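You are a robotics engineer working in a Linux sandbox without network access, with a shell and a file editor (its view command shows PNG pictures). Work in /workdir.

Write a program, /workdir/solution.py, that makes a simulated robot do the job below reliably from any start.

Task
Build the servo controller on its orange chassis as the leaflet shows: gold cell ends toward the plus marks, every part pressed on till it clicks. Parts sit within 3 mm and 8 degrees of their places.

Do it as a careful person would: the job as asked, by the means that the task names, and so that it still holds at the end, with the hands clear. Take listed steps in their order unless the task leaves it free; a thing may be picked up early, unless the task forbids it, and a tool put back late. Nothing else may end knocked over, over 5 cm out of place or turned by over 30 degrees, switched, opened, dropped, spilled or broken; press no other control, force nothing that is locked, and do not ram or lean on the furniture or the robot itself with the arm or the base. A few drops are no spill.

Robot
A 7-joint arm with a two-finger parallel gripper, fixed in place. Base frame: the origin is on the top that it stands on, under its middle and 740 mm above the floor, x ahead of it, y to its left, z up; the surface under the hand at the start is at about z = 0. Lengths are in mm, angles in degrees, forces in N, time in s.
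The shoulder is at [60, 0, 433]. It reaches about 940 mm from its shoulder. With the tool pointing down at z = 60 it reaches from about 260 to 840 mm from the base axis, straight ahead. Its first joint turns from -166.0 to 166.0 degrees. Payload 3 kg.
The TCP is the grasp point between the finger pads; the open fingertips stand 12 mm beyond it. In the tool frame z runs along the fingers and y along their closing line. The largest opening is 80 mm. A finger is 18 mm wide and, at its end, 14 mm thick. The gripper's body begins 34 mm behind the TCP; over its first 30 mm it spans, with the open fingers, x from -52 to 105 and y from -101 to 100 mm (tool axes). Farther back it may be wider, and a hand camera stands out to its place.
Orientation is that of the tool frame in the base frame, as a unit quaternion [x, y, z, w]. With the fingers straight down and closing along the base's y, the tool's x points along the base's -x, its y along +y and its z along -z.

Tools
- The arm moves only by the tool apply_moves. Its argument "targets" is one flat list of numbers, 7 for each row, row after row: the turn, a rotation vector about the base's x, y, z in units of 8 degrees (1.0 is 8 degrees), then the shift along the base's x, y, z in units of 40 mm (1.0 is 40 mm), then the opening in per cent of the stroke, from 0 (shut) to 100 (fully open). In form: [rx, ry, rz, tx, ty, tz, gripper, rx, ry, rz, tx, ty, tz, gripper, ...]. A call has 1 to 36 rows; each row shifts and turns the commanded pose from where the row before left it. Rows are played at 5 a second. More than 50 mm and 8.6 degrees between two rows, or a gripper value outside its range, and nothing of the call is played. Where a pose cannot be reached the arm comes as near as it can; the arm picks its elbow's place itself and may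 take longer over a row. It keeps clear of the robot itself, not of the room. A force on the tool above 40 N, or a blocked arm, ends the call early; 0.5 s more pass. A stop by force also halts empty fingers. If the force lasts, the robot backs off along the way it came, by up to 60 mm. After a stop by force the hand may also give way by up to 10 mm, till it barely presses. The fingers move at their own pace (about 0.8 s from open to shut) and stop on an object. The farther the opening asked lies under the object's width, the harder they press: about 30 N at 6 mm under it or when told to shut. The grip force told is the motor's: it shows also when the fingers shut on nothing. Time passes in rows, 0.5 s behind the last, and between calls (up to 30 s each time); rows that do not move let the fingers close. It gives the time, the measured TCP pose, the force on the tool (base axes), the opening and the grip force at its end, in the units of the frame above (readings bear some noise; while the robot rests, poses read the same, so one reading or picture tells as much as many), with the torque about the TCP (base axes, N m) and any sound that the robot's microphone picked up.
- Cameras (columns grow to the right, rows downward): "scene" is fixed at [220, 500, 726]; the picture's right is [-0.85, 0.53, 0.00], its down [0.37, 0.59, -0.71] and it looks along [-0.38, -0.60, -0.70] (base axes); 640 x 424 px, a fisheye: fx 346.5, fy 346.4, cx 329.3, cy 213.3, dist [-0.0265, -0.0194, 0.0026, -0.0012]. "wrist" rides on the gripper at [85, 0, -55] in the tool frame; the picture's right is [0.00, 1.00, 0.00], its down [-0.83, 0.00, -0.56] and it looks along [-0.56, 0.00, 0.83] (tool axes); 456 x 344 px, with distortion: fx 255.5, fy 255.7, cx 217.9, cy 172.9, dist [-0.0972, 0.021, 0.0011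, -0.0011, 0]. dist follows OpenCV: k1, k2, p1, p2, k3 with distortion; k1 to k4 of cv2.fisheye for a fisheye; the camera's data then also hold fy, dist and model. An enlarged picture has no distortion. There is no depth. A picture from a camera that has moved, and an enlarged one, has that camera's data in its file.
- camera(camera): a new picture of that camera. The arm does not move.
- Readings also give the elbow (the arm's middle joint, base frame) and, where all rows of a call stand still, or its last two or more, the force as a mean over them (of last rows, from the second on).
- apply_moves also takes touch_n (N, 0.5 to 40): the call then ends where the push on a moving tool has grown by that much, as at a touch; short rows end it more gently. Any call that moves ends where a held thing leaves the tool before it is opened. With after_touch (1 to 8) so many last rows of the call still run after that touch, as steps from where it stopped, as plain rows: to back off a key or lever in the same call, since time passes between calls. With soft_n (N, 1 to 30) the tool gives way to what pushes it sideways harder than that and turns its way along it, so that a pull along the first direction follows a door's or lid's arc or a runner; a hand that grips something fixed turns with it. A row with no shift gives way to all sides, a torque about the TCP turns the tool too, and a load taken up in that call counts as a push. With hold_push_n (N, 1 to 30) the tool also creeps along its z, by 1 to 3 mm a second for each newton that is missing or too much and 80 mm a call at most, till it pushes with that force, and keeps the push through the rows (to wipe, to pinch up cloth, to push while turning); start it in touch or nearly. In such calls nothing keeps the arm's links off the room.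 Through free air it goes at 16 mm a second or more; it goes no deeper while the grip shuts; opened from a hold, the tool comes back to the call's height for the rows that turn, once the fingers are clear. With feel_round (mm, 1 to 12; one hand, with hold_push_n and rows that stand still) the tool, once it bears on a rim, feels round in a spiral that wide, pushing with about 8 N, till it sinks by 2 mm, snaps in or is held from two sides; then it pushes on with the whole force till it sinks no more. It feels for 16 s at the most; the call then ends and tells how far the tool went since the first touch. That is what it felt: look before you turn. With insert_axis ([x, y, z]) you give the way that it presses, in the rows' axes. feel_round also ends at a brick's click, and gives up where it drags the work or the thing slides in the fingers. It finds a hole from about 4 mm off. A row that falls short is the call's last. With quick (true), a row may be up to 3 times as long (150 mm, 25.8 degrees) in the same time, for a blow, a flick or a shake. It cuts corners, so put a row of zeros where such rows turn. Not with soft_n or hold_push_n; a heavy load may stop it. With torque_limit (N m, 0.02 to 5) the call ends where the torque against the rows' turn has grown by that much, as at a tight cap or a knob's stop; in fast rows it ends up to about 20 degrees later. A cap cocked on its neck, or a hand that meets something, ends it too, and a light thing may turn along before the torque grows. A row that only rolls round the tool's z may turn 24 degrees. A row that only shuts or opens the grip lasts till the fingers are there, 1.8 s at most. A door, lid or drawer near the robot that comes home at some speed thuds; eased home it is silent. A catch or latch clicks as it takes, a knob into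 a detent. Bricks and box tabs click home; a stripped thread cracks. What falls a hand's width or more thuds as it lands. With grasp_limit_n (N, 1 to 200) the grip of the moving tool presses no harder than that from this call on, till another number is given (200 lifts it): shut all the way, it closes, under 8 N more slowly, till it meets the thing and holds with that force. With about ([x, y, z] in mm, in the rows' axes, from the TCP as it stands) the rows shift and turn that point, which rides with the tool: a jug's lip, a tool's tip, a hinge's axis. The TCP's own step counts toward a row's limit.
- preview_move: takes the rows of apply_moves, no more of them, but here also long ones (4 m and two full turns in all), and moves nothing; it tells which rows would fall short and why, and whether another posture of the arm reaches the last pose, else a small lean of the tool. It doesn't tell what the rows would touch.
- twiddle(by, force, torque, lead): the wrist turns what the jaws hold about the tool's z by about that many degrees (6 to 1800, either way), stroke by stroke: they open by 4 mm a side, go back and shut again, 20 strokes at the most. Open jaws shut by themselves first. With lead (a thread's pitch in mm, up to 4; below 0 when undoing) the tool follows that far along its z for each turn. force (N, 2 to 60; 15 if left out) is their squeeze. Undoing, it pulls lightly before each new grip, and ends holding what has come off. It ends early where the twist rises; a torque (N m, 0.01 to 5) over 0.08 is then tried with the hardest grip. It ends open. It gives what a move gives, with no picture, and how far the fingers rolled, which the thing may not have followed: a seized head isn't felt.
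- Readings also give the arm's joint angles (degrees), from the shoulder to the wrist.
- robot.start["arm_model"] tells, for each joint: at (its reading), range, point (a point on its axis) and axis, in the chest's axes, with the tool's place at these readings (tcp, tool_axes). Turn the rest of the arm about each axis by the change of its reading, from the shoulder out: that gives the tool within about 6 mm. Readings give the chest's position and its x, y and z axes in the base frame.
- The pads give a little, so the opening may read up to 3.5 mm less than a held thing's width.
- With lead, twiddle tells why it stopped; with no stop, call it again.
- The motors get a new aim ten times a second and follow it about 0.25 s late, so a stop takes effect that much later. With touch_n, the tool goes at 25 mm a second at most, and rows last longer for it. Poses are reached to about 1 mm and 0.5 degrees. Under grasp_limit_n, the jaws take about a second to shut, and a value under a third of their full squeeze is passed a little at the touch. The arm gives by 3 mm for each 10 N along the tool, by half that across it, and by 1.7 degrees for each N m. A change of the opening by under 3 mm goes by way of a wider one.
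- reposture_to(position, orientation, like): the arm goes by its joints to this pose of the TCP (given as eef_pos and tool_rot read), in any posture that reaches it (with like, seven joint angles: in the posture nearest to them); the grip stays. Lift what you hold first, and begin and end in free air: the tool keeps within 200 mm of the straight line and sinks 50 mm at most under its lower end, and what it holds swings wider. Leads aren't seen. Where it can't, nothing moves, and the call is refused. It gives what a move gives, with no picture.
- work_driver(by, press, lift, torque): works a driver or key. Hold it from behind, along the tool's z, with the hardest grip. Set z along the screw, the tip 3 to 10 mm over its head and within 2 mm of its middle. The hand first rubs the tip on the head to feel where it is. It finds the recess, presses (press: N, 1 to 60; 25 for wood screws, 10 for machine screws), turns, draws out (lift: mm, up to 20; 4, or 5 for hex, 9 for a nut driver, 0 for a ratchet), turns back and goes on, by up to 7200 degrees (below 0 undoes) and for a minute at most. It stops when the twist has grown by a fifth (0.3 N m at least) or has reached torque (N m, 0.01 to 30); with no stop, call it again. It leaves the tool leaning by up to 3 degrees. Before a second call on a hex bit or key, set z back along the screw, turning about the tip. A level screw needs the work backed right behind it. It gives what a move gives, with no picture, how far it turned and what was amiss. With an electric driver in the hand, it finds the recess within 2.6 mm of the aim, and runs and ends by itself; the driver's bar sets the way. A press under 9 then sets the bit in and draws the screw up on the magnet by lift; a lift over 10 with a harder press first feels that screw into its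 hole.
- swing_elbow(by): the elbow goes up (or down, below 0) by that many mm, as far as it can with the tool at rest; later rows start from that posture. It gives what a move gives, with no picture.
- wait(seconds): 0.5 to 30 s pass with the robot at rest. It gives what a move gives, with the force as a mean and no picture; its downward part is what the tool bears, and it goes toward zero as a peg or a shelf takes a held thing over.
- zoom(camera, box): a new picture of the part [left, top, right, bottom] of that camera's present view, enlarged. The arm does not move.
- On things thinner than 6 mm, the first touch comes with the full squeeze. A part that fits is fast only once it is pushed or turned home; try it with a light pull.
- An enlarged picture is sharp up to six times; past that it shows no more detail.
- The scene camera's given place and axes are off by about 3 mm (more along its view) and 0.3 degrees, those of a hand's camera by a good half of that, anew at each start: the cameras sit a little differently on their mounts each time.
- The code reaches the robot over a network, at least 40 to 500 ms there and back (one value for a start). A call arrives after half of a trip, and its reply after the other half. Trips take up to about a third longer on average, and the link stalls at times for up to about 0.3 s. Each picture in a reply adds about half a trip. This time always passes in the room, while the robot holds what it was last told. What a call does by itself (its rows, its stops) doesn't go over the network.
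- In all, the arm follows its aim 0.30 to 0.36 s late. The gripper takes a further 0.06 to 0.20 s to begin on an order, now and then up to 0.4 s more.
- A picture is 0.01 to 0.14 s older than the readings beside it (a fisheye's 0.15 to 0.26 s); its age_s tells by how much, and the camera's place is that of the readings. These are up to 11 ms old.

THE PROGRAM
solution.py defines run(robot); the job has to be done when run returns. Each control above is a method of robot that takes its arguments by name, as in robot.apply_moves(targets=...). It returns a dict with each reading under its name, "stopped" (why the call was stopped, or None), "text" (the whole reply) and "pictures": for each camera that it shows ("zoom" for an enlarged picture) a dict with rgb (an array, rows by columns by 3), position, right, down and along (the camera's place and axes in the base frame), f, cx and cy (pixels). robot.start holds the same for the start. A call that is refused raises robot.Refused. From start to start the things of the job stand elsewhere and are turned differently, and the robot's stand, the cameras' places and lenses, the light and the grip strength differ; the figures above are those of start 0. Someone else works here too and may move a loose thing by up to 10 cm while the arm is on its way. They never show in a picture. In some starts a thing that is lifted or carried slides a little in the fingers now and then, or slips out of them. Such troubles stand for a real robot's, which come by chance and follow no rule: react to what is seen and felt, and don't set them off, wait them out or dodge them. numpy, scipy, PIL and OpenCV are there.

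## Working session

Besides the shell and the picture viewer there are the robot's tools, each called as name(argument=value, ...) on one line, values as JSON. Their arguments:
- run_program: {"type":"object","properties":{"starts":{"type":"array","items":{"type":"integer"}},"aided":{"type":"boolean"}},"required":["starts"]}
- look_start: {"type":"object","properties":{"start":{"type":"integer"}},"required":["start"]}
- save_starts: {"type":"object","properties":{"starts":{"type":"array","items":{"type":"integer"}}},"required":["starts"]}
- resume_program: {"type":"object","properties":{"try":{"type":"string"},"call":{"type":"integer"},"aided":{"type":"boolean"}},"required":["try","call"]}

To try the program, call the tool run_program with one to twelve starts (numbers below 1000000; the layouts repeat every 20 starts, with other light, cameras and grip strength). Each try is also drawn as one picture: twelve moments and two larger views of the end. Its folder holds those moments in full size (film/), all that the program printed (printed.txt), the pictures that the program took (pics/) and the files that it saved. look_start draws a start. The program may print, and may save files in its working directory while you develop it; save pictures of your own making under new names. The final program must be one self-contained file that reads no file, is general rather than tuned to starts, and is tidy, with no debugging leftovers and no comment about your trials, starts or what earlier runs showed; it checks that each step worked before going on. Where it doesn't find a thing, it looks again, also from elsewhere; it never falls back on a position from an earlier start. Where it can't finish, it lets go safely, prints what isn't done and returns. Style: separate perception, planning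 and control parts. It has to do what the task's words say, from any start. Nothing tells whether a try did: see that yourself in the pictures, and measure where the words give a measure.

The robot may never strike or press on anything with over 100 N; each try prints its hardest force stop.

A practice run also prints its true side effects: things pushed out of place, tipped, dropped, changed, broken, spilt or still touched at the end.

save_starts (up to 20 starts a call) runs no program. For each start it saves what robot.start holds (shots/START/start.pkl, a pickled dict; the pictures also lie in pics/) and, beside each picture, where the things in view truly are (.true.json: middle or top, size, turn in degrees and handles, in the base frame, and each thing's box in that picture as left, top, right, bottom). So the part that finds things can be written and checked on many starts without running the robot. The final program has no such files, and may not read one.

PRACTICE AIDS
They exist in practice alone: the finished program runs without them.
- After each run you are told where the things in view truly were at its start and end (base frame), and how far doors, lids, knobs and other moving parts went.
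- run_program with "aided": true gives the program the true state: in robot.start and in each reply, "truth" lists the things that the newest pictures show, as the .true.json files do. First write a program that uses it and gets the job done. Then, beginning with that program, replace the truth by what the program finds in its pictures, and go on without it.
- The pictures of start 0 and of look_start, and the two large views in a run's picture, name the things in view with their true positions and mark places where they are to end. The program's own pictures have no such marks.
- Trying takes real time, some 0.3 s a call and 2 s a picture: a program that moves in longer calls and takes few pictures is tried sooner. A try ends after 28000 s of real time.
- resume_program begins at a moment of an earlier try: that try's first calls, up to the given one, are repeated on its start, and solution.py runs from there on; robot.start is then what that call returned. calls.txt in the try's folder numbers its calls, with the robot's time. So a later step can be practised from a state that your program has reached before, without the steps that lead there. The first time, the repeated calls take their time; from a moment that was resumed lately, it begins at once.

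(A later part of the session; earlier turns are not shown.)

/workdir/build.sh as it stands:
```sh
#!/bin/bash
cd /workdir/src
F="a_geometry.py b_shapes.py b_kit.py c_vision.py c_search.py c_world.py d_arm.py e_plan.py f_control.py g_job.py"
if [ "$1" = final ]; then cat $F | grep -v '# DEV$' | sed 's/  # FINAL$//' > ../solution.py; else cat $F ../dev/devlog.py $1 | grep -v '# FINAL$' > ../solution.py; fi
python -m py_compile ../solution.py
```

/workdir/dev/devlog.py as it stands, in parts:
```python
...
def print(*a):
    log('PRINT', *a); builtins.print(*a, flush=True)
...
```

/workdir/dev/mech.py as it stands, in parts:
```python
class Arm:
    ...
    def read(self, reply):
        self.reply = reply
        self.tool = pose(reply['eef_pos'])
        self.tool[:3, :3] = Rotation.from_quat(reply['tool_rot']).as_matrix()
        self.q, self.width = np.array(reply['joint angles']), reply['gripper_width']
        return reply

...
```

```bash
cd /workdir; ./build.sh final; cp solution.py final_v4.py; wc -l solution.py; awk 'length>120' solution.py | head; grep -n -i -E "DEV|debug|truth|imwrite|open\(|\.save|pickle" solution.py | head -20; python -c "import ast;ast.parse(open('solution.py').read());print('ok')"; diff final_v3.py final_v4.py
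```

```text
2100 solution.py
ok
299c299
< BOARD_Y, SHAFT_X = 24.0, 67.0
---
> BOARD_Y, SHAFT_X, SHAFT = 24.0, 67.0, 6.0
319c319
<     block(SHAFT_X, 0, 12, 12, BOARD_TOP, 18.4, GREY), rod(SHAFT_X, 0, 6, 18.4, 51, GREY | WOOD | GREEN, True),
---
>     block(SHAFT_X, 0, 12, 12, BOARD_TOP, 18.4, GREY), rod(SHAFT_X, 0, SHAFT, 18.4, 51, GREY | WOOD | GREEN, True),
1464a1465,1473
> def shaft_picks(board, room, near):
>     """Strokes that take the board by its shaft, for when no finger fits beside it; best with the camera over it."""
>     strokes = []
>     for flip, pitch in itertools.product((0, 180), LEANS):
>         tool = board.place @ grasp_at((SHAFT_X, 0, 24), flip, pitch)
>         strokes += clear_stroke(run_in(tool), SHAFT + 18, SHAFT, room, abs(pitch) + flip / 6)
>     return cheapest(strokes, room, near)
> 
> 
1516c1525,1526
<     picks, passable = rough_picks(part, bench.room(part, fine=True), near), []
---
>     room, passable = bench.room(part, fine=True), []
>     picks = rough_picks(part, room, near) or (shaft_picks(part, room, near) if part.shape is BOARD else [])
1946c1956
<         if arm.width < 0.6 * part.shape.size.min() and arm.width < part.width - 4:
---
>         if arm.width < (SHAFT / 2 if part.shape is BOARD else min(0.6 * part.shape.size.min(), part.width - 4)):
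```

run_program(starts=[230,231,232,233,234,235,236,237,238,239])

```text
start 230: the program ran to its end; ended at 1172 s after 770 calls; force stops 0; side effects: none; picture: runs/068_start230/film.png
truly, at the start (base frame, mm): main board middle [215.0, 331.0, 26.0], turned 165.0 degrees; display module middle [424.0, 201.0, 9.0], turned -79.0 degrees; driver module middle [365.0, -16.0, 11.0], turned -76.0 degrees; relay middle [344.0, 230.0, 11.0], turned -50.0 degrees; terminal block middle [405.0, 46.0, 10.0], turned -168.0 degrees; buzzer middle [433.0, 90.0, 9.0], turned 89.0 degrees; lithium cell middle [408.0, -81.0, 9.0], turned 171.0 degrees; controller hood middle [373.0, -251.0, 29.0], turned 63.0 degrees; servo controller leaflet middle [586.0, 50.0, 133.0], turned -90.0 degrees; cell rest middle [195.0, -130.0, 7.0], turned -90.0 degrees
truly, at the end (base frame, mm): main board middle [294.0, 50.0, 49.0], turned -90.0 degrees; display module middle [294.0, 110.0, 42.0], turned -90.0 degrees; driver module middle [294.0, 79.0, 43.0], turned 90.0 degrees; relay middle [294.0, 53.0, 44.0], turned -90.0 degrees; fuse middle [294.0, 31.0, 43.0], turned 90.0 degrees; terminal block middle [294.0, 9.0, 43.0], turned 90.0 degrees; controller hood middle [270.0, 50.0, 52.0], turned -90.0 degrees; knob middle [294.0, -17.0, 74.0], turned 102.0 degrees; cell rest middle [195.0, -130.0, 7.0], turned -90.0 degrees; servo controller leaflet middle [586.0, 50.0, 133.0], turned -90.0 degrees
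truly, parts that move: lower arm link turns from -20 (shut) to 40 (open) degrees: 25 at the start, 25 to 25 on the way, 25 at the end; arm turret turns from -135 (shut) to 45 (open) degrees: -90 at the start, -90 to -90 on the way, -90 at the end
The display module is not where it was.
The servo controller is built.

start 231: the program ran to its end; ended at 1265 s after 865 calls; force stops 0; side effects: none; picture: runs/068_start231/film.png
truly, at the start (base frame, mm): main board middle [412.0, -173.0, 26.0], turned 59.0 degrees; display module middle [695.0, 46.0, 9.0], turned 14.0 degrees; driver module middle [394.0, 220.0, 11.0], turned -88.0 degrees; relay middle [321.0, 222.0, 11.0], turned 20.0 degrees; fuse middle [569.0, 1.0, 10.0], turned 75.0 degrees; terminal block middle [478.0, 134.0, 10.0], turned 6.0 degrees; buzzer middle [507.0, 94.0, 9.0], turned 105.0 degrees; lithium cell middle [98.0, -255.0, 9.0], turned 118.0 degrees; lithium cell middle [281.0, -145.0, 9.0], turned -129.0 degrees; controller hood middle [209.0, -363.0, 29.0], turned -142.0 degrees; servo controller leaflet middle [591.0, -238.0, 133.0], turned -135.0 degrees; cell rest middle [187.0, -88.0, 7.0], turned -135.0 degrees
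truly, at the end (base frame, mm): main board middle [385.0, -31.0, 49.0], turned -135.0 degrees; display module middle [427.0, 11.0, 42.0], turned 45.0 degrees; driver module middle [405.0, -11.0, 43.0], turned -135.0 degrees; relay middle [387.0, -29.0, 44.0], turned 45.0 degrees; fuse middle [371.0, -45.0, 43.0], turned 45.0 degrees; terminal block middle [356.0, -60.0, 43.0], turned 45.0 degrees; controller hood middle [368.0, -14.0, 52.0], turned -135.0 degrees; knob middle [337.0, -79.0, 74.0], turned 62.0 degrees; cell rest middle [187.0, -88.0, 7.0], turned -135.0 degrees; servo controller leaflet middle [591.0, -238.0, 133.0], turned -135.0 degrees
truly, parts that move: arm turret turns from -135 (shut) to 45 (open) degrees: -90 at the start, -90 to -90 on the way, -90 at the end; lower arm link turns from -20 (shut) to 40 (open) degrees: 25 at the start, 25 to 25 on the way, 25 at the end; forearm link turns from -30 (shut) to 45 (open) degrees: 25 at the start, 25 to 25 on the way, 25 at the end
The relay is not where it was.
Something popped off as the knob went on, and has not clicked again.
The servo controller is built.

start 232: the program ran to its end; ended at 1282 s after 879 calls; force stops 0; side effects: none; picture: runs/068_start232/film.png
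truly, at the start (base frame, mm): main board middle [628.0, 77.0, 26.0], turned 152.0 degrees; display module middle [349.0, 164.0, 9.0], turned -82.0 degrees; driver module middle [284.0, 65.0, 11.0], turned -29.0 degrees; relay middle [490.0, -66.0, 11.0], turned 170.0 degrees; fuse middle [449.0, -6.0, 10.0], turned -55.0 degrees; terminal block middle [542.0, -76.0, 10.0], turned -158.0 degrees; buzzer middle [441.0, 56.0, 9.0], turned 161.0 degrees; lithium cell middle [-40.0, -156.0, 9.0], turned -53.0 degrees; lithium cell middle [46.0, -215.0, 9.0], turned -177.0 degrees; controller hood middle [146.0, -420.0, 29.0], turned 110.0 degrees; knob middle [-5.0, -294.0, 9.0], turned 99.0 degrees; servo controller leaflet middle [520.0, -308.0, 133.0], turned -135.0 degrees; cell rest middle [117.0, -159.0, 7.0], turned -135.0 degrees
truly, at the end (base frame, mm): main board middle [314.0, -102.0, 49.0], turned -135.0 degrees; display module middle [356.0, -59.0, 42.0], turned -135.0 degrees; driver module middle [334.0, -81.0, 43.0], turned -135.0 degrees; relay middle [316.0, -100.0, 44.0], turned 45.0 degrees; fuse middle [301.0, -115.0, 43.0], turned 45.0 degrees; terminal block middle [285.0, -131.0, 43.0], turned -135.0 degrees; controller hood middle [297.0, -85.0, 52.0], turned -135.0 degrees; knob middle [267.0, -149.0, 74.0], turned 2.0 degrees; cell rest middle [117.0, -159.0, 7.0], turned -135.0 degrees; servo controller leaflet middle [520.0, -308.0, 133.0], turned -135.0 degrees
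Trouble with the main board: the arm was stopped: the held thing left the tool; the commanded pose is now the measured one.
The main board is no longer in the fingers.
The fuse is not where it was.
Trouble with the first cell: the arm was stopped: the held thing left the tool; the commanded pose is now the measured one.
The first cell is no longer in the fingers.
Trouble with the first cell: the arm was stopped: stopped in row 3: the held thing left the tool; the commanded pose is now the measured one.
The first cell is no longer in the fingers.
The servo controller is built.

start 233: the program ran to its end; ended at 1027 s after 640 calls; force stops 0; side effects: none; picture: runs/068_start233/film.png
truly, at the start (base frame, mm): main board middle [410.0, 362.0, 26.0], turned -104.0 degrees; display module middle [313.0, 414.0, 9.0], turned 41.0 degrees; driver module middle [361.0, 180.0, 11.0], turned 172.0 degrees; relay middle [231.0, 325.0, 11.0], turned -140.0 degrees; fuse middle [40.0, 319.0, 10.0], turned 98.0 degrees; terminal block middle [117.0, 302.0, 10.0], turned -169.0 degrees; lithium cell middle [450.0, 81.0, 9.0], turned -103.0 degrees; lithium cell middle [397.0, 112.0, 9.0], turned -87.0 degrees; controller hood middle [356.0, -136.0, 29.0], turned -96.0 degrees; knob middle [243.0, -106.0, 9.0], turned 39.0 degrees; servo controller leaflet middle [592.0, 109.0, 133.0], turned -92.0 degrees
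truly, at the end (base frame, mm): main board middle [294.0, 150.0, 49.0], turned -90.0 degrees; display module middle [294.0, 210.0, 42.0], turned 90.0 degrees; driver module middle [294.0, 179.0, 43.0], turned -90.0 degrees; relay middle [294.0, 153.0, 44.0], turned 90.0 degrees; fuse middle [294.0, 131.0, 43.0], turned 90.0 degrees; terminal block middle [294.0, 109.0, 43.0], turned -90.0 degrees; controller hood middle [270.0, 150.0, 52.0], turned -90.0 degrees; knob middle [294.0, 83.0, 74.0], turned -8.0 degrees; cell rest middle [195.0, -30.0, 7.0], turned -90.0 degrees; servo controller leaflet middle [592.0, 109.0, 133.0], turned -92.0 degrees
The servo controller is built.

start 234: the program ran to its end; ended at 1143 s after 739 calls; force stops 1, the hardest at 40 N; side effects: none; picture: runs/068_start234/film.png
truly, at the start (base frame, mm): main board middle [341.0, 471.0, 26.0], turned 94.0 degrees; display module middle [170.0, 320.0, 9.0], turned 102.0 degrees; driver module middle [447.0, 138.0, 11.0], turned 62.0 degrees; relay middle [338.0, 347.0, 11.0], turned 29.0 degrees; fuse middle [430.0, 192.0, 10.0], turned -81.0 degrees; terminal block middle [290.0, 288.0, 10.0], turned 7.0 degrees; buzzer middle [372.0, 276.0, 9.0], turned -168.0 degrees; lithium cell middle [314.0, -231.0, 9.0], turned 90.0 degrees; lithium cell middle [472.0, -177.0, 9.0], turned -41.0 degrees; controller hood middle [365.0, -33.0, 29.0], turned -175.0 degrees; servo controller leaflet middle [592.0, 146.0, 133.0], turned -92.0 degrees; cell rest middle [195.0, -30.0, 7.0], turned -90.0 degrees
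truly, at the end (base frame, mm): main board middle [294.0, 150.0, 49.0], turned -90.0 degrees; display module middle [294.0, 210.0, 42.0], turned 90.0 degrees; driver module middle [294.0, 179.0, 43.0], turned -90.0 degrees; relay middle [294.0, 153.0, 44.0], turned 90.0 degrees; fuse middle [294.0, 131.0, 43.0], turned 90.0 degrees; terminal block middle [294.0, 109.0, 43.0], turned 90.0 degrees; controller hood middle [270.0, 150.0, 52.0], turned -90.0 degrees; knob middle [294.0, 83.0, 74.0], turned -47.0 degrees; cell rest middle [195.0, -30.0, 7.0], turned -90.0 degrees; servo controller leaflet middle [592.0, 146.0, 133.0], turned -92.0 degrees
Trouble with the driver module: the arm was stopped: the held thing left the tool; the commanded pose is now the measured one.
The driver module is no longer in the fingers.
The servo controller is built.

start 235: the program ran to its end; ended at 1358 s after 777 calls; force stops 0; side effects: none; picture: runs/068_start235/film.png
truly, at the start (base frame, mm): main board middle [370.0, 119.0, 26.0], turned 67.0 degrees; display module middle [387.0, -33.0, 9.0], turned -67.0 degrees; driver module middle [232.0, 161.0, 11.0], turned -45.0 degrees; relay middle [168.0, 11.0, 11.0], turned 24.0 degrees; fuse middle [433.0, -234.0, 10.0], turned -85.0 degrees; terminal block middle [287.0, 26.0, 10.0], turned -12.0 degrees; buzzer middle [396.0, -106.0, 9.0], turned -52.0 degrees; lithium cell middle [351.0, -313.0, 9.0], turned 40.0 degrees; lithium cell middle [99.0, -240.0, 13.0], turned 90.0 degrees; controller hood middle [360.0, -516.0, 29.0], turned 20.0 degrees; knob middle [157.0, -462.0, 9.0], turned 7.0 degrees; cell rest middle [75.0, -240.0, 7.0], turned -90.0 degrees; servo controller leaflet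 middle [589.0, -159.0, 133.0], turned -90.0 degrees
truly, at the end (base frame, mm): main board middle [294.0, -150.0, 49.0], turned -90.0 degrees; display module middle [294.0, -90.0, 42.0], turned 90.0 degrees; driver module middle [294.0, -121.0, 43.0], turned -90.0 degrees; relay middle [294.0, -147.0, 44.0], turned 90.0 degrees; fuse middle [294.0, -169.0, 43.0], turned -90.0 degrees; terminal block middle [294.0, -191.0, 43.0], turned -91.0 degrees; controller hood middle [270.0, -150.0, 52.0], turned -90.0 degrees; knob middle [294.0, -217.0, 74.0], turned -43.0 degrees; cell rest middle [75.0, -240.0, 7.0], turned -90.0 degrees; servo controller leaflet middle [589.0, -159.0, 133.0], turned -90.0 degrees
truly, parts that move: lower arm link turns from -20 (shut) to 40 (open) degrees: 25 at the start, 25 to 25 on the way, 25 at the end; forearm link turns from -30 (shut) to 45 (open) degrees: 25 at the start, 25 to 25 on the way, 25 at the end
The display module is not where it was.
The servo controller is built.

start 236: the program ran to its end; ended at 1522 s after 998 calls; force stops 0; side effects: none; picture: runs/068_start236/film.png
truly, at the start (base frame, mm): main board middle [403.0, 367.0, 26.0], turned 3.0 degrees; display module middle [320.0, 232.0, 9.0], turned 144.0 degrees; driver module middle [417.0, 91.0, 11.0], turned -164.0 degrees; relay middle [113.0, 259.0, 11.0], turned 79.0 degrees; fuse middle [209.0, 182.0, 10.0], turned -165.0 degrees; terminal block middle [440.0, 186.0, 10.0], turned -1.0 degrees; buzzer middle [290.0, 302.0, 9.0], turned -6.0 degrees; lithium cell middle [204.0, -114.0, 13.0], turned -89.0 degrees; lithium cell middle [344.0, -125.0, 9.0], turned -9.0 degrees; controller hood middle [379.0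, -319.0, 29.0], turned -120.0 degrees; servo controller leaflet middle [587.0, 84.0, 133.0], turned -92.0 degrees; joint servo middle [282.0, 480.0, 16.0], turned 96.0 degrees; counterweight middle [365.0, 525.0, 7.0], turned -90.0 degrees
truly, at the end (base frame, mm): main board middle [294.0, 50.0, 49.0], turned -90.0 degrees; display module middle [294.0, 110.0, 42.0], turned -90.0 degrees; driver module middle [294.0, 79.0, 43.0], turned -90.0 degrees; relay middle [294.0, 53.0, 44.0], turned 91.0 degrees; fuse middle [294.0, 31.0, 43.0], turned 90.0 degrees; terminal block middle [294.0, 9.0, 43.0], turned 90.0 degrees; controller hood middle [270.0, 50.0, 52.0], turned -90.0 degrees; knob middle [294.0, -17.0, 74.0], turned -30.0 degrees; cell rest middle [228.0, -114.0, 7.0], turned -89.0 degrees; servo controller leaflet middle [587.0, 84.0, 133.0], turned -92.0 degrees
truly, parts that move: lower arm link turns from -20 (shut) to 40 (open) degrees: 25 at the start, 25 to 25 on the way, 25 at the end
Could not look at [260.  52.]: there is no clear way for the arm
Could not look at [260.  52.]: there is no clear way for the arm
Trouble with the main board: the arm was stopped: the held thing left the tool; the commanded pose is now the measured one.
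The main board is no longer in the fingers.
Trouble with the relay: the fingers have shut.
The relay is no longer in the fingers.
Trouble with the terminal block: the arm was stopped: stopped in row 3: the held thing left the tool; the commanded pose is now the measured one.
The terminal block is no longer in the fingers.
Trouble with the terminal block: the arm was stopped: the held thing left the tool; the commanded pose is now the measured one.
The terminal block is no longer in the fingers.
The servo controller is built.

start 237: the program ran to its end; ended at 1111 s after 692 calls; force stops 0; side effects: none; picture: runs/068_start237/film.png
truly, at the start (base frame, mm): main board middle [437.0, 540.0, 26.0], turned 90.0 degrees; display module middle [365.0, 274.0, 9.0], turned -13.0 degrees; driver module middle [289.0, 482.0, 11.0], turned -12.0 degrees; relay middle [369.0, 517.0, 11.0], turned 5.0 degrees; fuse middle [402.0, 137.0, 10.0], turned 49.0 degrees; terminal block middle [401.0, 382.0, 10.0], turned -150.0 degrees; buzzer middle [425.0, 333.0, 9.0], turned -50.0 degrees; lithium cell middle [277.0, 92.0, 9.0], turned -167.0 degrees; lithium cell middle [396.0, 179.0, 9.0], turned 5.0 degrees; controller hood middle [457.0, -90.0, 29.0], turned -104.0 degrees; knob middle [323.0, 31.0, 9.0], turned 16.0 degrees; thumb nut middle [200.0, 665.0, 7.0], turned -90.0 degrees; cell rest middle [195.0, 70.0, 7.0], turned -90.0 degrees; index pin middle [195.0, 735.0, 33.0], turned -90.0 degrees; joint servo middle [282.0, 680.0, 16.0], turned 96.0 degrees
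truly, at the end (base frame, mm): main board middle [294.0, 250.0, 49.0], turned -90.0 degrees; display module middle [294.0, 310.0, 42.0], turned 90.0 degrees; driver module middle [294.0, 279.0, 43.0], turned -90.0 degrees; relay middle [294.0, 253.0, 44.0], turned 90.0 degrees; fuse middle [294.0, 231.0, 43.0], turned 90.0 degrees; terminal block middle [294.0, 209.0, 43.0], turned -90.0 degrees; controller hood middle [270.0, 250.0, 52.0], turned -90.0 degrees; knob middle [294.0, 183.0, 74.0], turned -28.0 degrees; cell rest middle [195.0, 70.0, 7.0], turned -90.0 degrees; servo controller leaflet middle [586.0, 250.0, 133.0], turned -90.0 degrees
truly, parts that move: forearm link turns from -30 (shut) to 45 (open) degrees: 25 at the start, 25 to 25 on the way, 25 at the end; lower arm link turns from -20 (shut) to 40 (open) degrees: 25 at the start, 25 to 25 on the way, 25 at the end
Could not look at [ 119. -335.]: there is no clear way for the arm
The servo controller is built.

start 238: the program ran to its end; ended at 992 s after 692 calls; force stops 0; side effects: none; picture: runs/068_start238/film.png
truly, at the start (base frame, mm): main board middle [677.0, 233.0, 26.0], turned -143.0 degrees; display module middle [447.0, 277.0, 9.0], turned -33.0 degrees; driver module middle [443.0, 417.0, 11.0], turned 49.0 degrees; relay middle [500.0, 43.0, 11.0], turned 34.0 degrees; fuse middle [436.0, 214.0, 10.0], turned 52.0 degrees; terminal block middle [418.0, -75.0, 10.0], turned 113.0 degrees; lithium cell middle [193.0, -1.0, 13.0], turned -142.0 degrees; lithium cell middle [282.0, -81.0, 9.0], turned -158.0 degrees; controller hood middle [214.0, -286.0, 29.0], turned -69.0 degrees
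truly, at the end (base frame, mm): main board middle [385.0, 40.0, 49.0], turned -135.0 degrees; display module middle [427.0, 82.0, 42.0], turned -135.0 degrees; driver module middle [405.0, 60.0, 43.0], turned 45.0 degrees; relay middle [387.0, 42.0, 44.0], turned 45.0 degrees; fuse middle [371.0, 26.0, 43.0], turned 45.0 degrees; terminal block middle [356.0, 11.0, 43.0], turned 44.0 degrees; controller hood middle [368.0, 56.0, 52.0], turned -135.0 degrees; knob middle [337.0, -8.0, 74.0], turned 129.0 degrees; cell rest middle [204.0, -25.0, 7.0], turned -157.0 degrees; servo controller leaflet middle [592.0, -176.0, 133.0], turned -133.0 degrees
truly, parts that move: forearm link turns from -30 (shut) to 45 (open) degrees: 25 at the start, 25 to 25 on the way, 25 at the end; lower arm link turns from -20 (shut) to 40 (open) degrees: 25 at the start, 25 to 25 on the way, 25 at the end; arm turret turns from -135 (shut) to 45 (open) degrees: -90 at the start, -90 to -90 on the way, -90 at the end
The servo controller is built.

start 239: the program ran to its end; ended at 1073 s after 715 calls; force stops 0; side effects: none; picture: runs/068_start239/film.png
truly, at the start (base frame, mm): main board middle [665.0, -37.0, 26.0], turned -126.0 degrees; display module middle [474.0, -105.0, 9.0], turned -159.0 degrees; driver module middle [399.0, 32.0, 11.0], turned -116.0 degrees; relay middle [503.0, -13.0, 11.0], turned 119.0 degrees; fuse middle [224.0, 211.0, 10.0], turned -34.0 degrees; terminal block middle [541.0, 162.0, 10.0], turned 72.0 degrees; buzzer middle [402.0, 98.0, 9.0], turned 24.0 degrees; lithium cell middle [333.0, -208.0, 9.0], turned -29.0 degrees; lithium cell middle [88.0, -255.0, 9.0], turned 35.0 degrees; controller hood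 middle [199.0, -358.0, 29.0], turned 37.0 degrees; index pin middle [587.0, 311.0, 33.0], turned -135.0 degrees; thumb nut middle [541.0, 258.0, 7.0], turned -135.0 degrees; joint servo middle [610.0, 211.0, 16.0], turned 51.0 degrees; pin stand middle [587.0, 311.0, 11.0], turned -135.0 degrees; joint servo middle [653.0, 259.0, 16.0], turned -129.0 degrees; lower arm link middle [786.0, 331.0, 132.0], turned to 25.0 degrees (shut -20.0, open 40.0)
truly, at the end (base frame, mm): main board middle [314.0, -102.0, 49.0], turned -135.0 degrees; display module middle [356.0, -59.0, 42.0], turned -135.0 degrees; driver module middle [334.0, -81.0, 43.0], turned -135.0 degrees; relay middle [316.0, -100.0, 44.0], turned 45.0 degrees; fuse middle [301.0, -115.0, 43.0], turned -135.0 degrees; terminal block middle [285.0, -131.0, 43.0], turned -135.0 degrees; controller hood middle [297.0, -85.0, 52.0], turned -135.0 degrees; knob middle [267.0, -149.0, 74.0], turned 144.0 degrees; cell rest middle [117.0, -159.0, 7.0], turned -135.0 degrees; servo controller leaflet middle [494.0, -332.0, 133.0], turned -134.0 degrees
truly, parts that move: lower arm link turns from -20 (shut) to 40 (open) degrees: 25 at the start, 25 to 25 on the way, 25 at the end
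The driver module is not where it was.
The servo controller is built.
```

```bash
cd /workdir/dev; export OMP_NUM_THREADS=1 PYTHONPATH=.:$PYTHONPATH; cat open_lid.py; python open_lid.py 068; cd ..; grep -n "popped" -B45 -A12 solution.py | sed -n 1,140p
```

```text
"""usage: open_lid.py batch  -> m.png: the last enlarged picture of the open chassis in each try"""
from lib import *
ims=[]
for d in sorted(glob.glob(f'/workdir/runs/{sys.argv[1]}_*')):
    best=None
    for f in sorted(glob.glob(d+'/pics/*_zoom.png'),key=lambda f:-int(f.split('/')[-1].split('_')[0])):
        c=load(f); cl=colour_classes(c['rgb'],(0,0))
        if abs(c['position'][2]-282.6)<6 and ((cl&PURPLE)>0).mean()>.01 and ((cl&ORANGE)>0).mean()>.02: best=c;break
    if best is None: print(d,'none'); continue
    im=best['rgb'].copy(); cv2.putText(im,d.split('start')[-1],(8,30),0,1,(255,255,0),2); ims.append(im); print(f)
sheet(ims,3,600)
/workdir/runs/068_start230/pics/723_zoom.png
/workdir/runs/068_start231/pics/690_zoom.png
/workdir/runs/068_start232/pics/835_zoom.png
/workdir/runs/068_start233/pics/599_zoom.png
/workdir/runs/068_start234/pics/702_zoom.png
/workdir/runs/068_start235/pics/736_zoom.png
/workdir/runs/068_start236/pics/966_zoom.png
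/workdir/runs/068_start237/pics/649_zoom.png
/workdir/runs/068_start238/pics/648_zoom.png
/workdir/runs/068_start239/pics/673_zoom.png
1516-        handy = (put for put in puts if plan_pick(part, put.target, grips, bench, put.posture))
1517-        if good := list(itertools.islice(handy, 2)):
1518-            return good, True
1519-        fallback = fallback or puts
1520-    return fallback, False
1521-
1522-
1523-def plan_fetch(part, bench, near, keep_off):
1524-    """Strokes that take the part with any grasp by which it can be set down where it is easy to take again."""
1525-    room, passable = bench.room(part, fine=True), []
1526-    picks = rough_picks(part, room, near) or (shaft_picks(part, room, near) if part.shape is BOARD else [])
1527-    for pick in picks[:3]:
1528-        held = squeezed(part.shape, part.place, pick.poses[-1])[0]
1529-        puts, handy = plan_parking(part, inv(held) @ pick.poses[-1], held, bench, pick.posture, keep_off)
1530-        if handy:
1531-            return [pick]
1532-        passable += [pick] if puts else []
1533-    return passable or picks
1534-
1535-
1536-# ======================================================================================
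1537-# Control: the arm and its camera
1538-# ======================================================================================
1539-
1540-class Arm:
1541-    """The robot's controls, with the pose that it was last told (aim) and what it reads.
1542-
1543-    The mishaps are what may end a step early: a failed check, a refused call, or a fit with nothing to work on.
1544-    """
1545-
1546-    def __init__(self, robot):
1547-        self.robot, self.opening, self.mount = robot, 80.0, TOOL_TO_CAMERA
1548-        self.clicks, self.pops, self.camera_biases, self.balance = 0, 0, [], WhiteBalance()
1549-        self.mishaps = (Trouble, robot.Refused, ValueError, IndexError)
1550-        self.note(robot.start)
1551-        self.aim = self.tool
1552-
1553-    def note(self, reply):
1554-        self.tool = pose(reply['eef_pos'])
1555-        self.tool[:3, :3] = Rotation.from_quat(reply['tool_rot']).as_matrix()
1556-        self.posture, self.width = np.array(reply['joint angles'], float), reply['gripper_width']
1557-        self.force, self.stop = np.array(reply.get('mean force', reply['wrist_force']), float), reply.get('stopped')
1558-        return self.listen(reply)
1559-
1560-    def listen(self, reply):
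1561:        """Count the parts that were heard to snap on, and those that popped off."""
1562-        self.clicks += len(re.findall('snap|click', str(reply.get('heard'))))
1563-        self.pops += len(re.findall('pop', str(reply.get('heard'))))
1564-        return reply
1565-
1566-    def move(self, T=None, opening=None, step=25.0, rests=0, **options):
1567-        """Go straight to T, by step mm a row, and rest there; tells whether nothing stopped the arm.
1568-
1569-        The robot rounds each row to tenths of a mm, so the rows lead through points that are rounded that way.
1570-        """
1571-        start, T = self.aim, self.aim if T is None else T
1572-        self.opening = self.opening if opening is None else min(opening, 80.0)
1573-        shift, turn, grip = T[:3, 3] - start[:3, 3], turn_between(start, T), self.opening / 0.8
--
1826-        return self.part.shape.bounds.at(inv(self.grasp))
1827-
1828-
1829-class Fitter:
1830-    """Takes the parts and presses them on."""
1831-
1832-    def __init__(self, arm, bench, scout):
1833-        self.arm, self.bench, self.scout, self.hold = arm, bench, scout, None
1834-
1835-    def fit(self, part):
1836-        """Get one part on, trying again after a mishap; after every second one, the part is looked for afresh."""
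1837-        failures = 0
1838-        for attempt in range(TRIES):
1839-            try:
1840-                if attempt:
1841-                    self.recover()
1842-                if failures >= 2 and not part.fitted:
1843-                    self.bench.note(part, None)
1844-                failures %= 2
1845-                if (part.fitted or self.advance(part)) and self.secure(part):
1846-                    return self.check_polarity(part)
1847-            except self.arm.mishaps as trouble:
1848-                print(f'Trouble with the {part.name}: {trouble}.')
1849-                failures += 1
1850-        raise Trouble(f'the {part.name} would not go on')
1851-
1852-    def advance(self, part):
1853-        """Take the next step with a part: find it, free it, set it upright or seat it; tells whether it is on."""
1854-        arm, bench, lost = self.arm, self.bench, [other for other in self.bench.parts if other.place is None]
1855-        for other in lost:
1856-            self.scout.seek(other)
1857-        if part.place is None:
1858-            raise Trouble('it was not found')
1859-        if part in lost and bench.in_seat(part) and not arm.pops:
1860-            return self.press_on(part)
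1861-        grips = next_grasps(part, part.place, bench, arm.posture)
1862-        if not grips and tilt(part.place) < TOPPLE:
1863-            raise Trouble('the hand cannot get to its seat')
1864-        picks = plan_pick(part, part.place, grips, bench, arm.posture) if not 8 < tilt(part.place) < TOPPLE else []
1865-        if not picks:
1866-            self.fetch(part)
1867-        elif self.take(part, picks):
1868-            return self.seat(part) if tilt(self.hold.rest) < TOPPLE and not arm.pops else self.park()
1869-
1870-    def secure(self, part):
1871:        """Mend what popped off as a part went on; tells whether it can stay. The knob can't, over a loose board."""
1872-        if self.mend():
1873-            return True
1874:        print(f'Something popped off as the {part.name} went on, and has not clicked again.')
1875-        if part.shape is KNOB:
1876-            part.fitted, self.arm.pops = False, 1
1877-        return part.fitted
1878-
1879-    def check_polarity(self, part):
1880-        """See that a cell lies in its holder with its gold end toward the plus mark, before the hood hides it."""
1881-        if part.shape is CELL and self.scout.misses(part):
1882-            part.fitted = False
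1883-            self.bench.note(part, None)
1884-            raise Trouble('it is not seen the right way round in its holder')
1885-
1886-    def retire(self):
--
1987-        """Set the held part down on a free spot."""
1988-        arm, hold = self.arm, self.hold
1989-        strokes, _ = plan_parking(hold.part, hold.grasp, hold.rest, self.bench, arm.posture, keep_off)
1990-        stroke = arm.travel(strokes, self.bench.room(), hold.load)
1991-        self.check_hold()
1992-        if arm.move(stroke.poses[-2], touch_n=3):
1993-            arm.move(shifted(stroke.poses[-1], z=-3), step=1.5, touch_n=2.5)
1994-        self.let_go(12)
1995-        self.bench.note(hold.part, stroke.target)
1996-        arm.go(shifted(arm.aim, z=12))
1997-        arm.go(stroke.poses[0])
1998-        self.mend()
1999-        if tilt(hold.rest) > 8:
2000-            self.bench.note(hold.part, None)
2001-
2002-    def let_go(self, by):
2003-        self.check_hold()
2004-        self.hold = None
2005-        self.arm.move(opening=self.arm.width + by, rests=2)
```

```bash
cd /workdir; tail -45 runs/068_start231/calls.txt | cut -c1-330
```

```text
820 1203.3 s apply_moves
821 1203.4 s camera
822 1203.6 s zoom
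823 1206.2 s apply_moves
824 1206.3 s camera
825 1206.5 s zoom
826 1208.2 s apply_moves
827 1209.8 s apply_moves
828 1212.7 s apply_moves
829 1214.2 s apply_moves
830 1214.3 s camera
831 1214.5 s zoom
832 1215.8 s apply_moves
833 1217.1 s apply_moves
834 1218.9 s reposture_to
835 1220.8 s reposture_to
836 1224.0 s apply_moves
837 1225.4 s apply_moves
838 1226.7 s apply_moves
839 1228.0 s apply_moves
840 1229.4 s apply_moves
841 1230.7 s apply_moves
842 1232.0 s apply_moves
843 1233.4 s apply_moves
844 1234.7 s apply_moves
845 1236.1 s apply_moves
846 1237.4 s apply_moves
847 1238.7 s apply_moves
848 1240.1 s apply_moves
849 1241.4 s apply_moves
850 1243.2 s apply_moves
851 1244.5 s apply_moves
852 1245.6 s apply_moves
853 1246.9 s apply_moves
854 1248.0 s reposture_to
855 1250.5 s apply_moves
856 1253.7 s apply_moves
857 1255.0 s apply_moves
858 1256.3 s apply_moves
859 1257.7 s apply_moves
860 1259.0 s apply_moves
861 1260.4 s apply_moves
862 1261.7 s apply_moves
863 1263.4 s apply_moves
864 1264.8 s apply_moves
```

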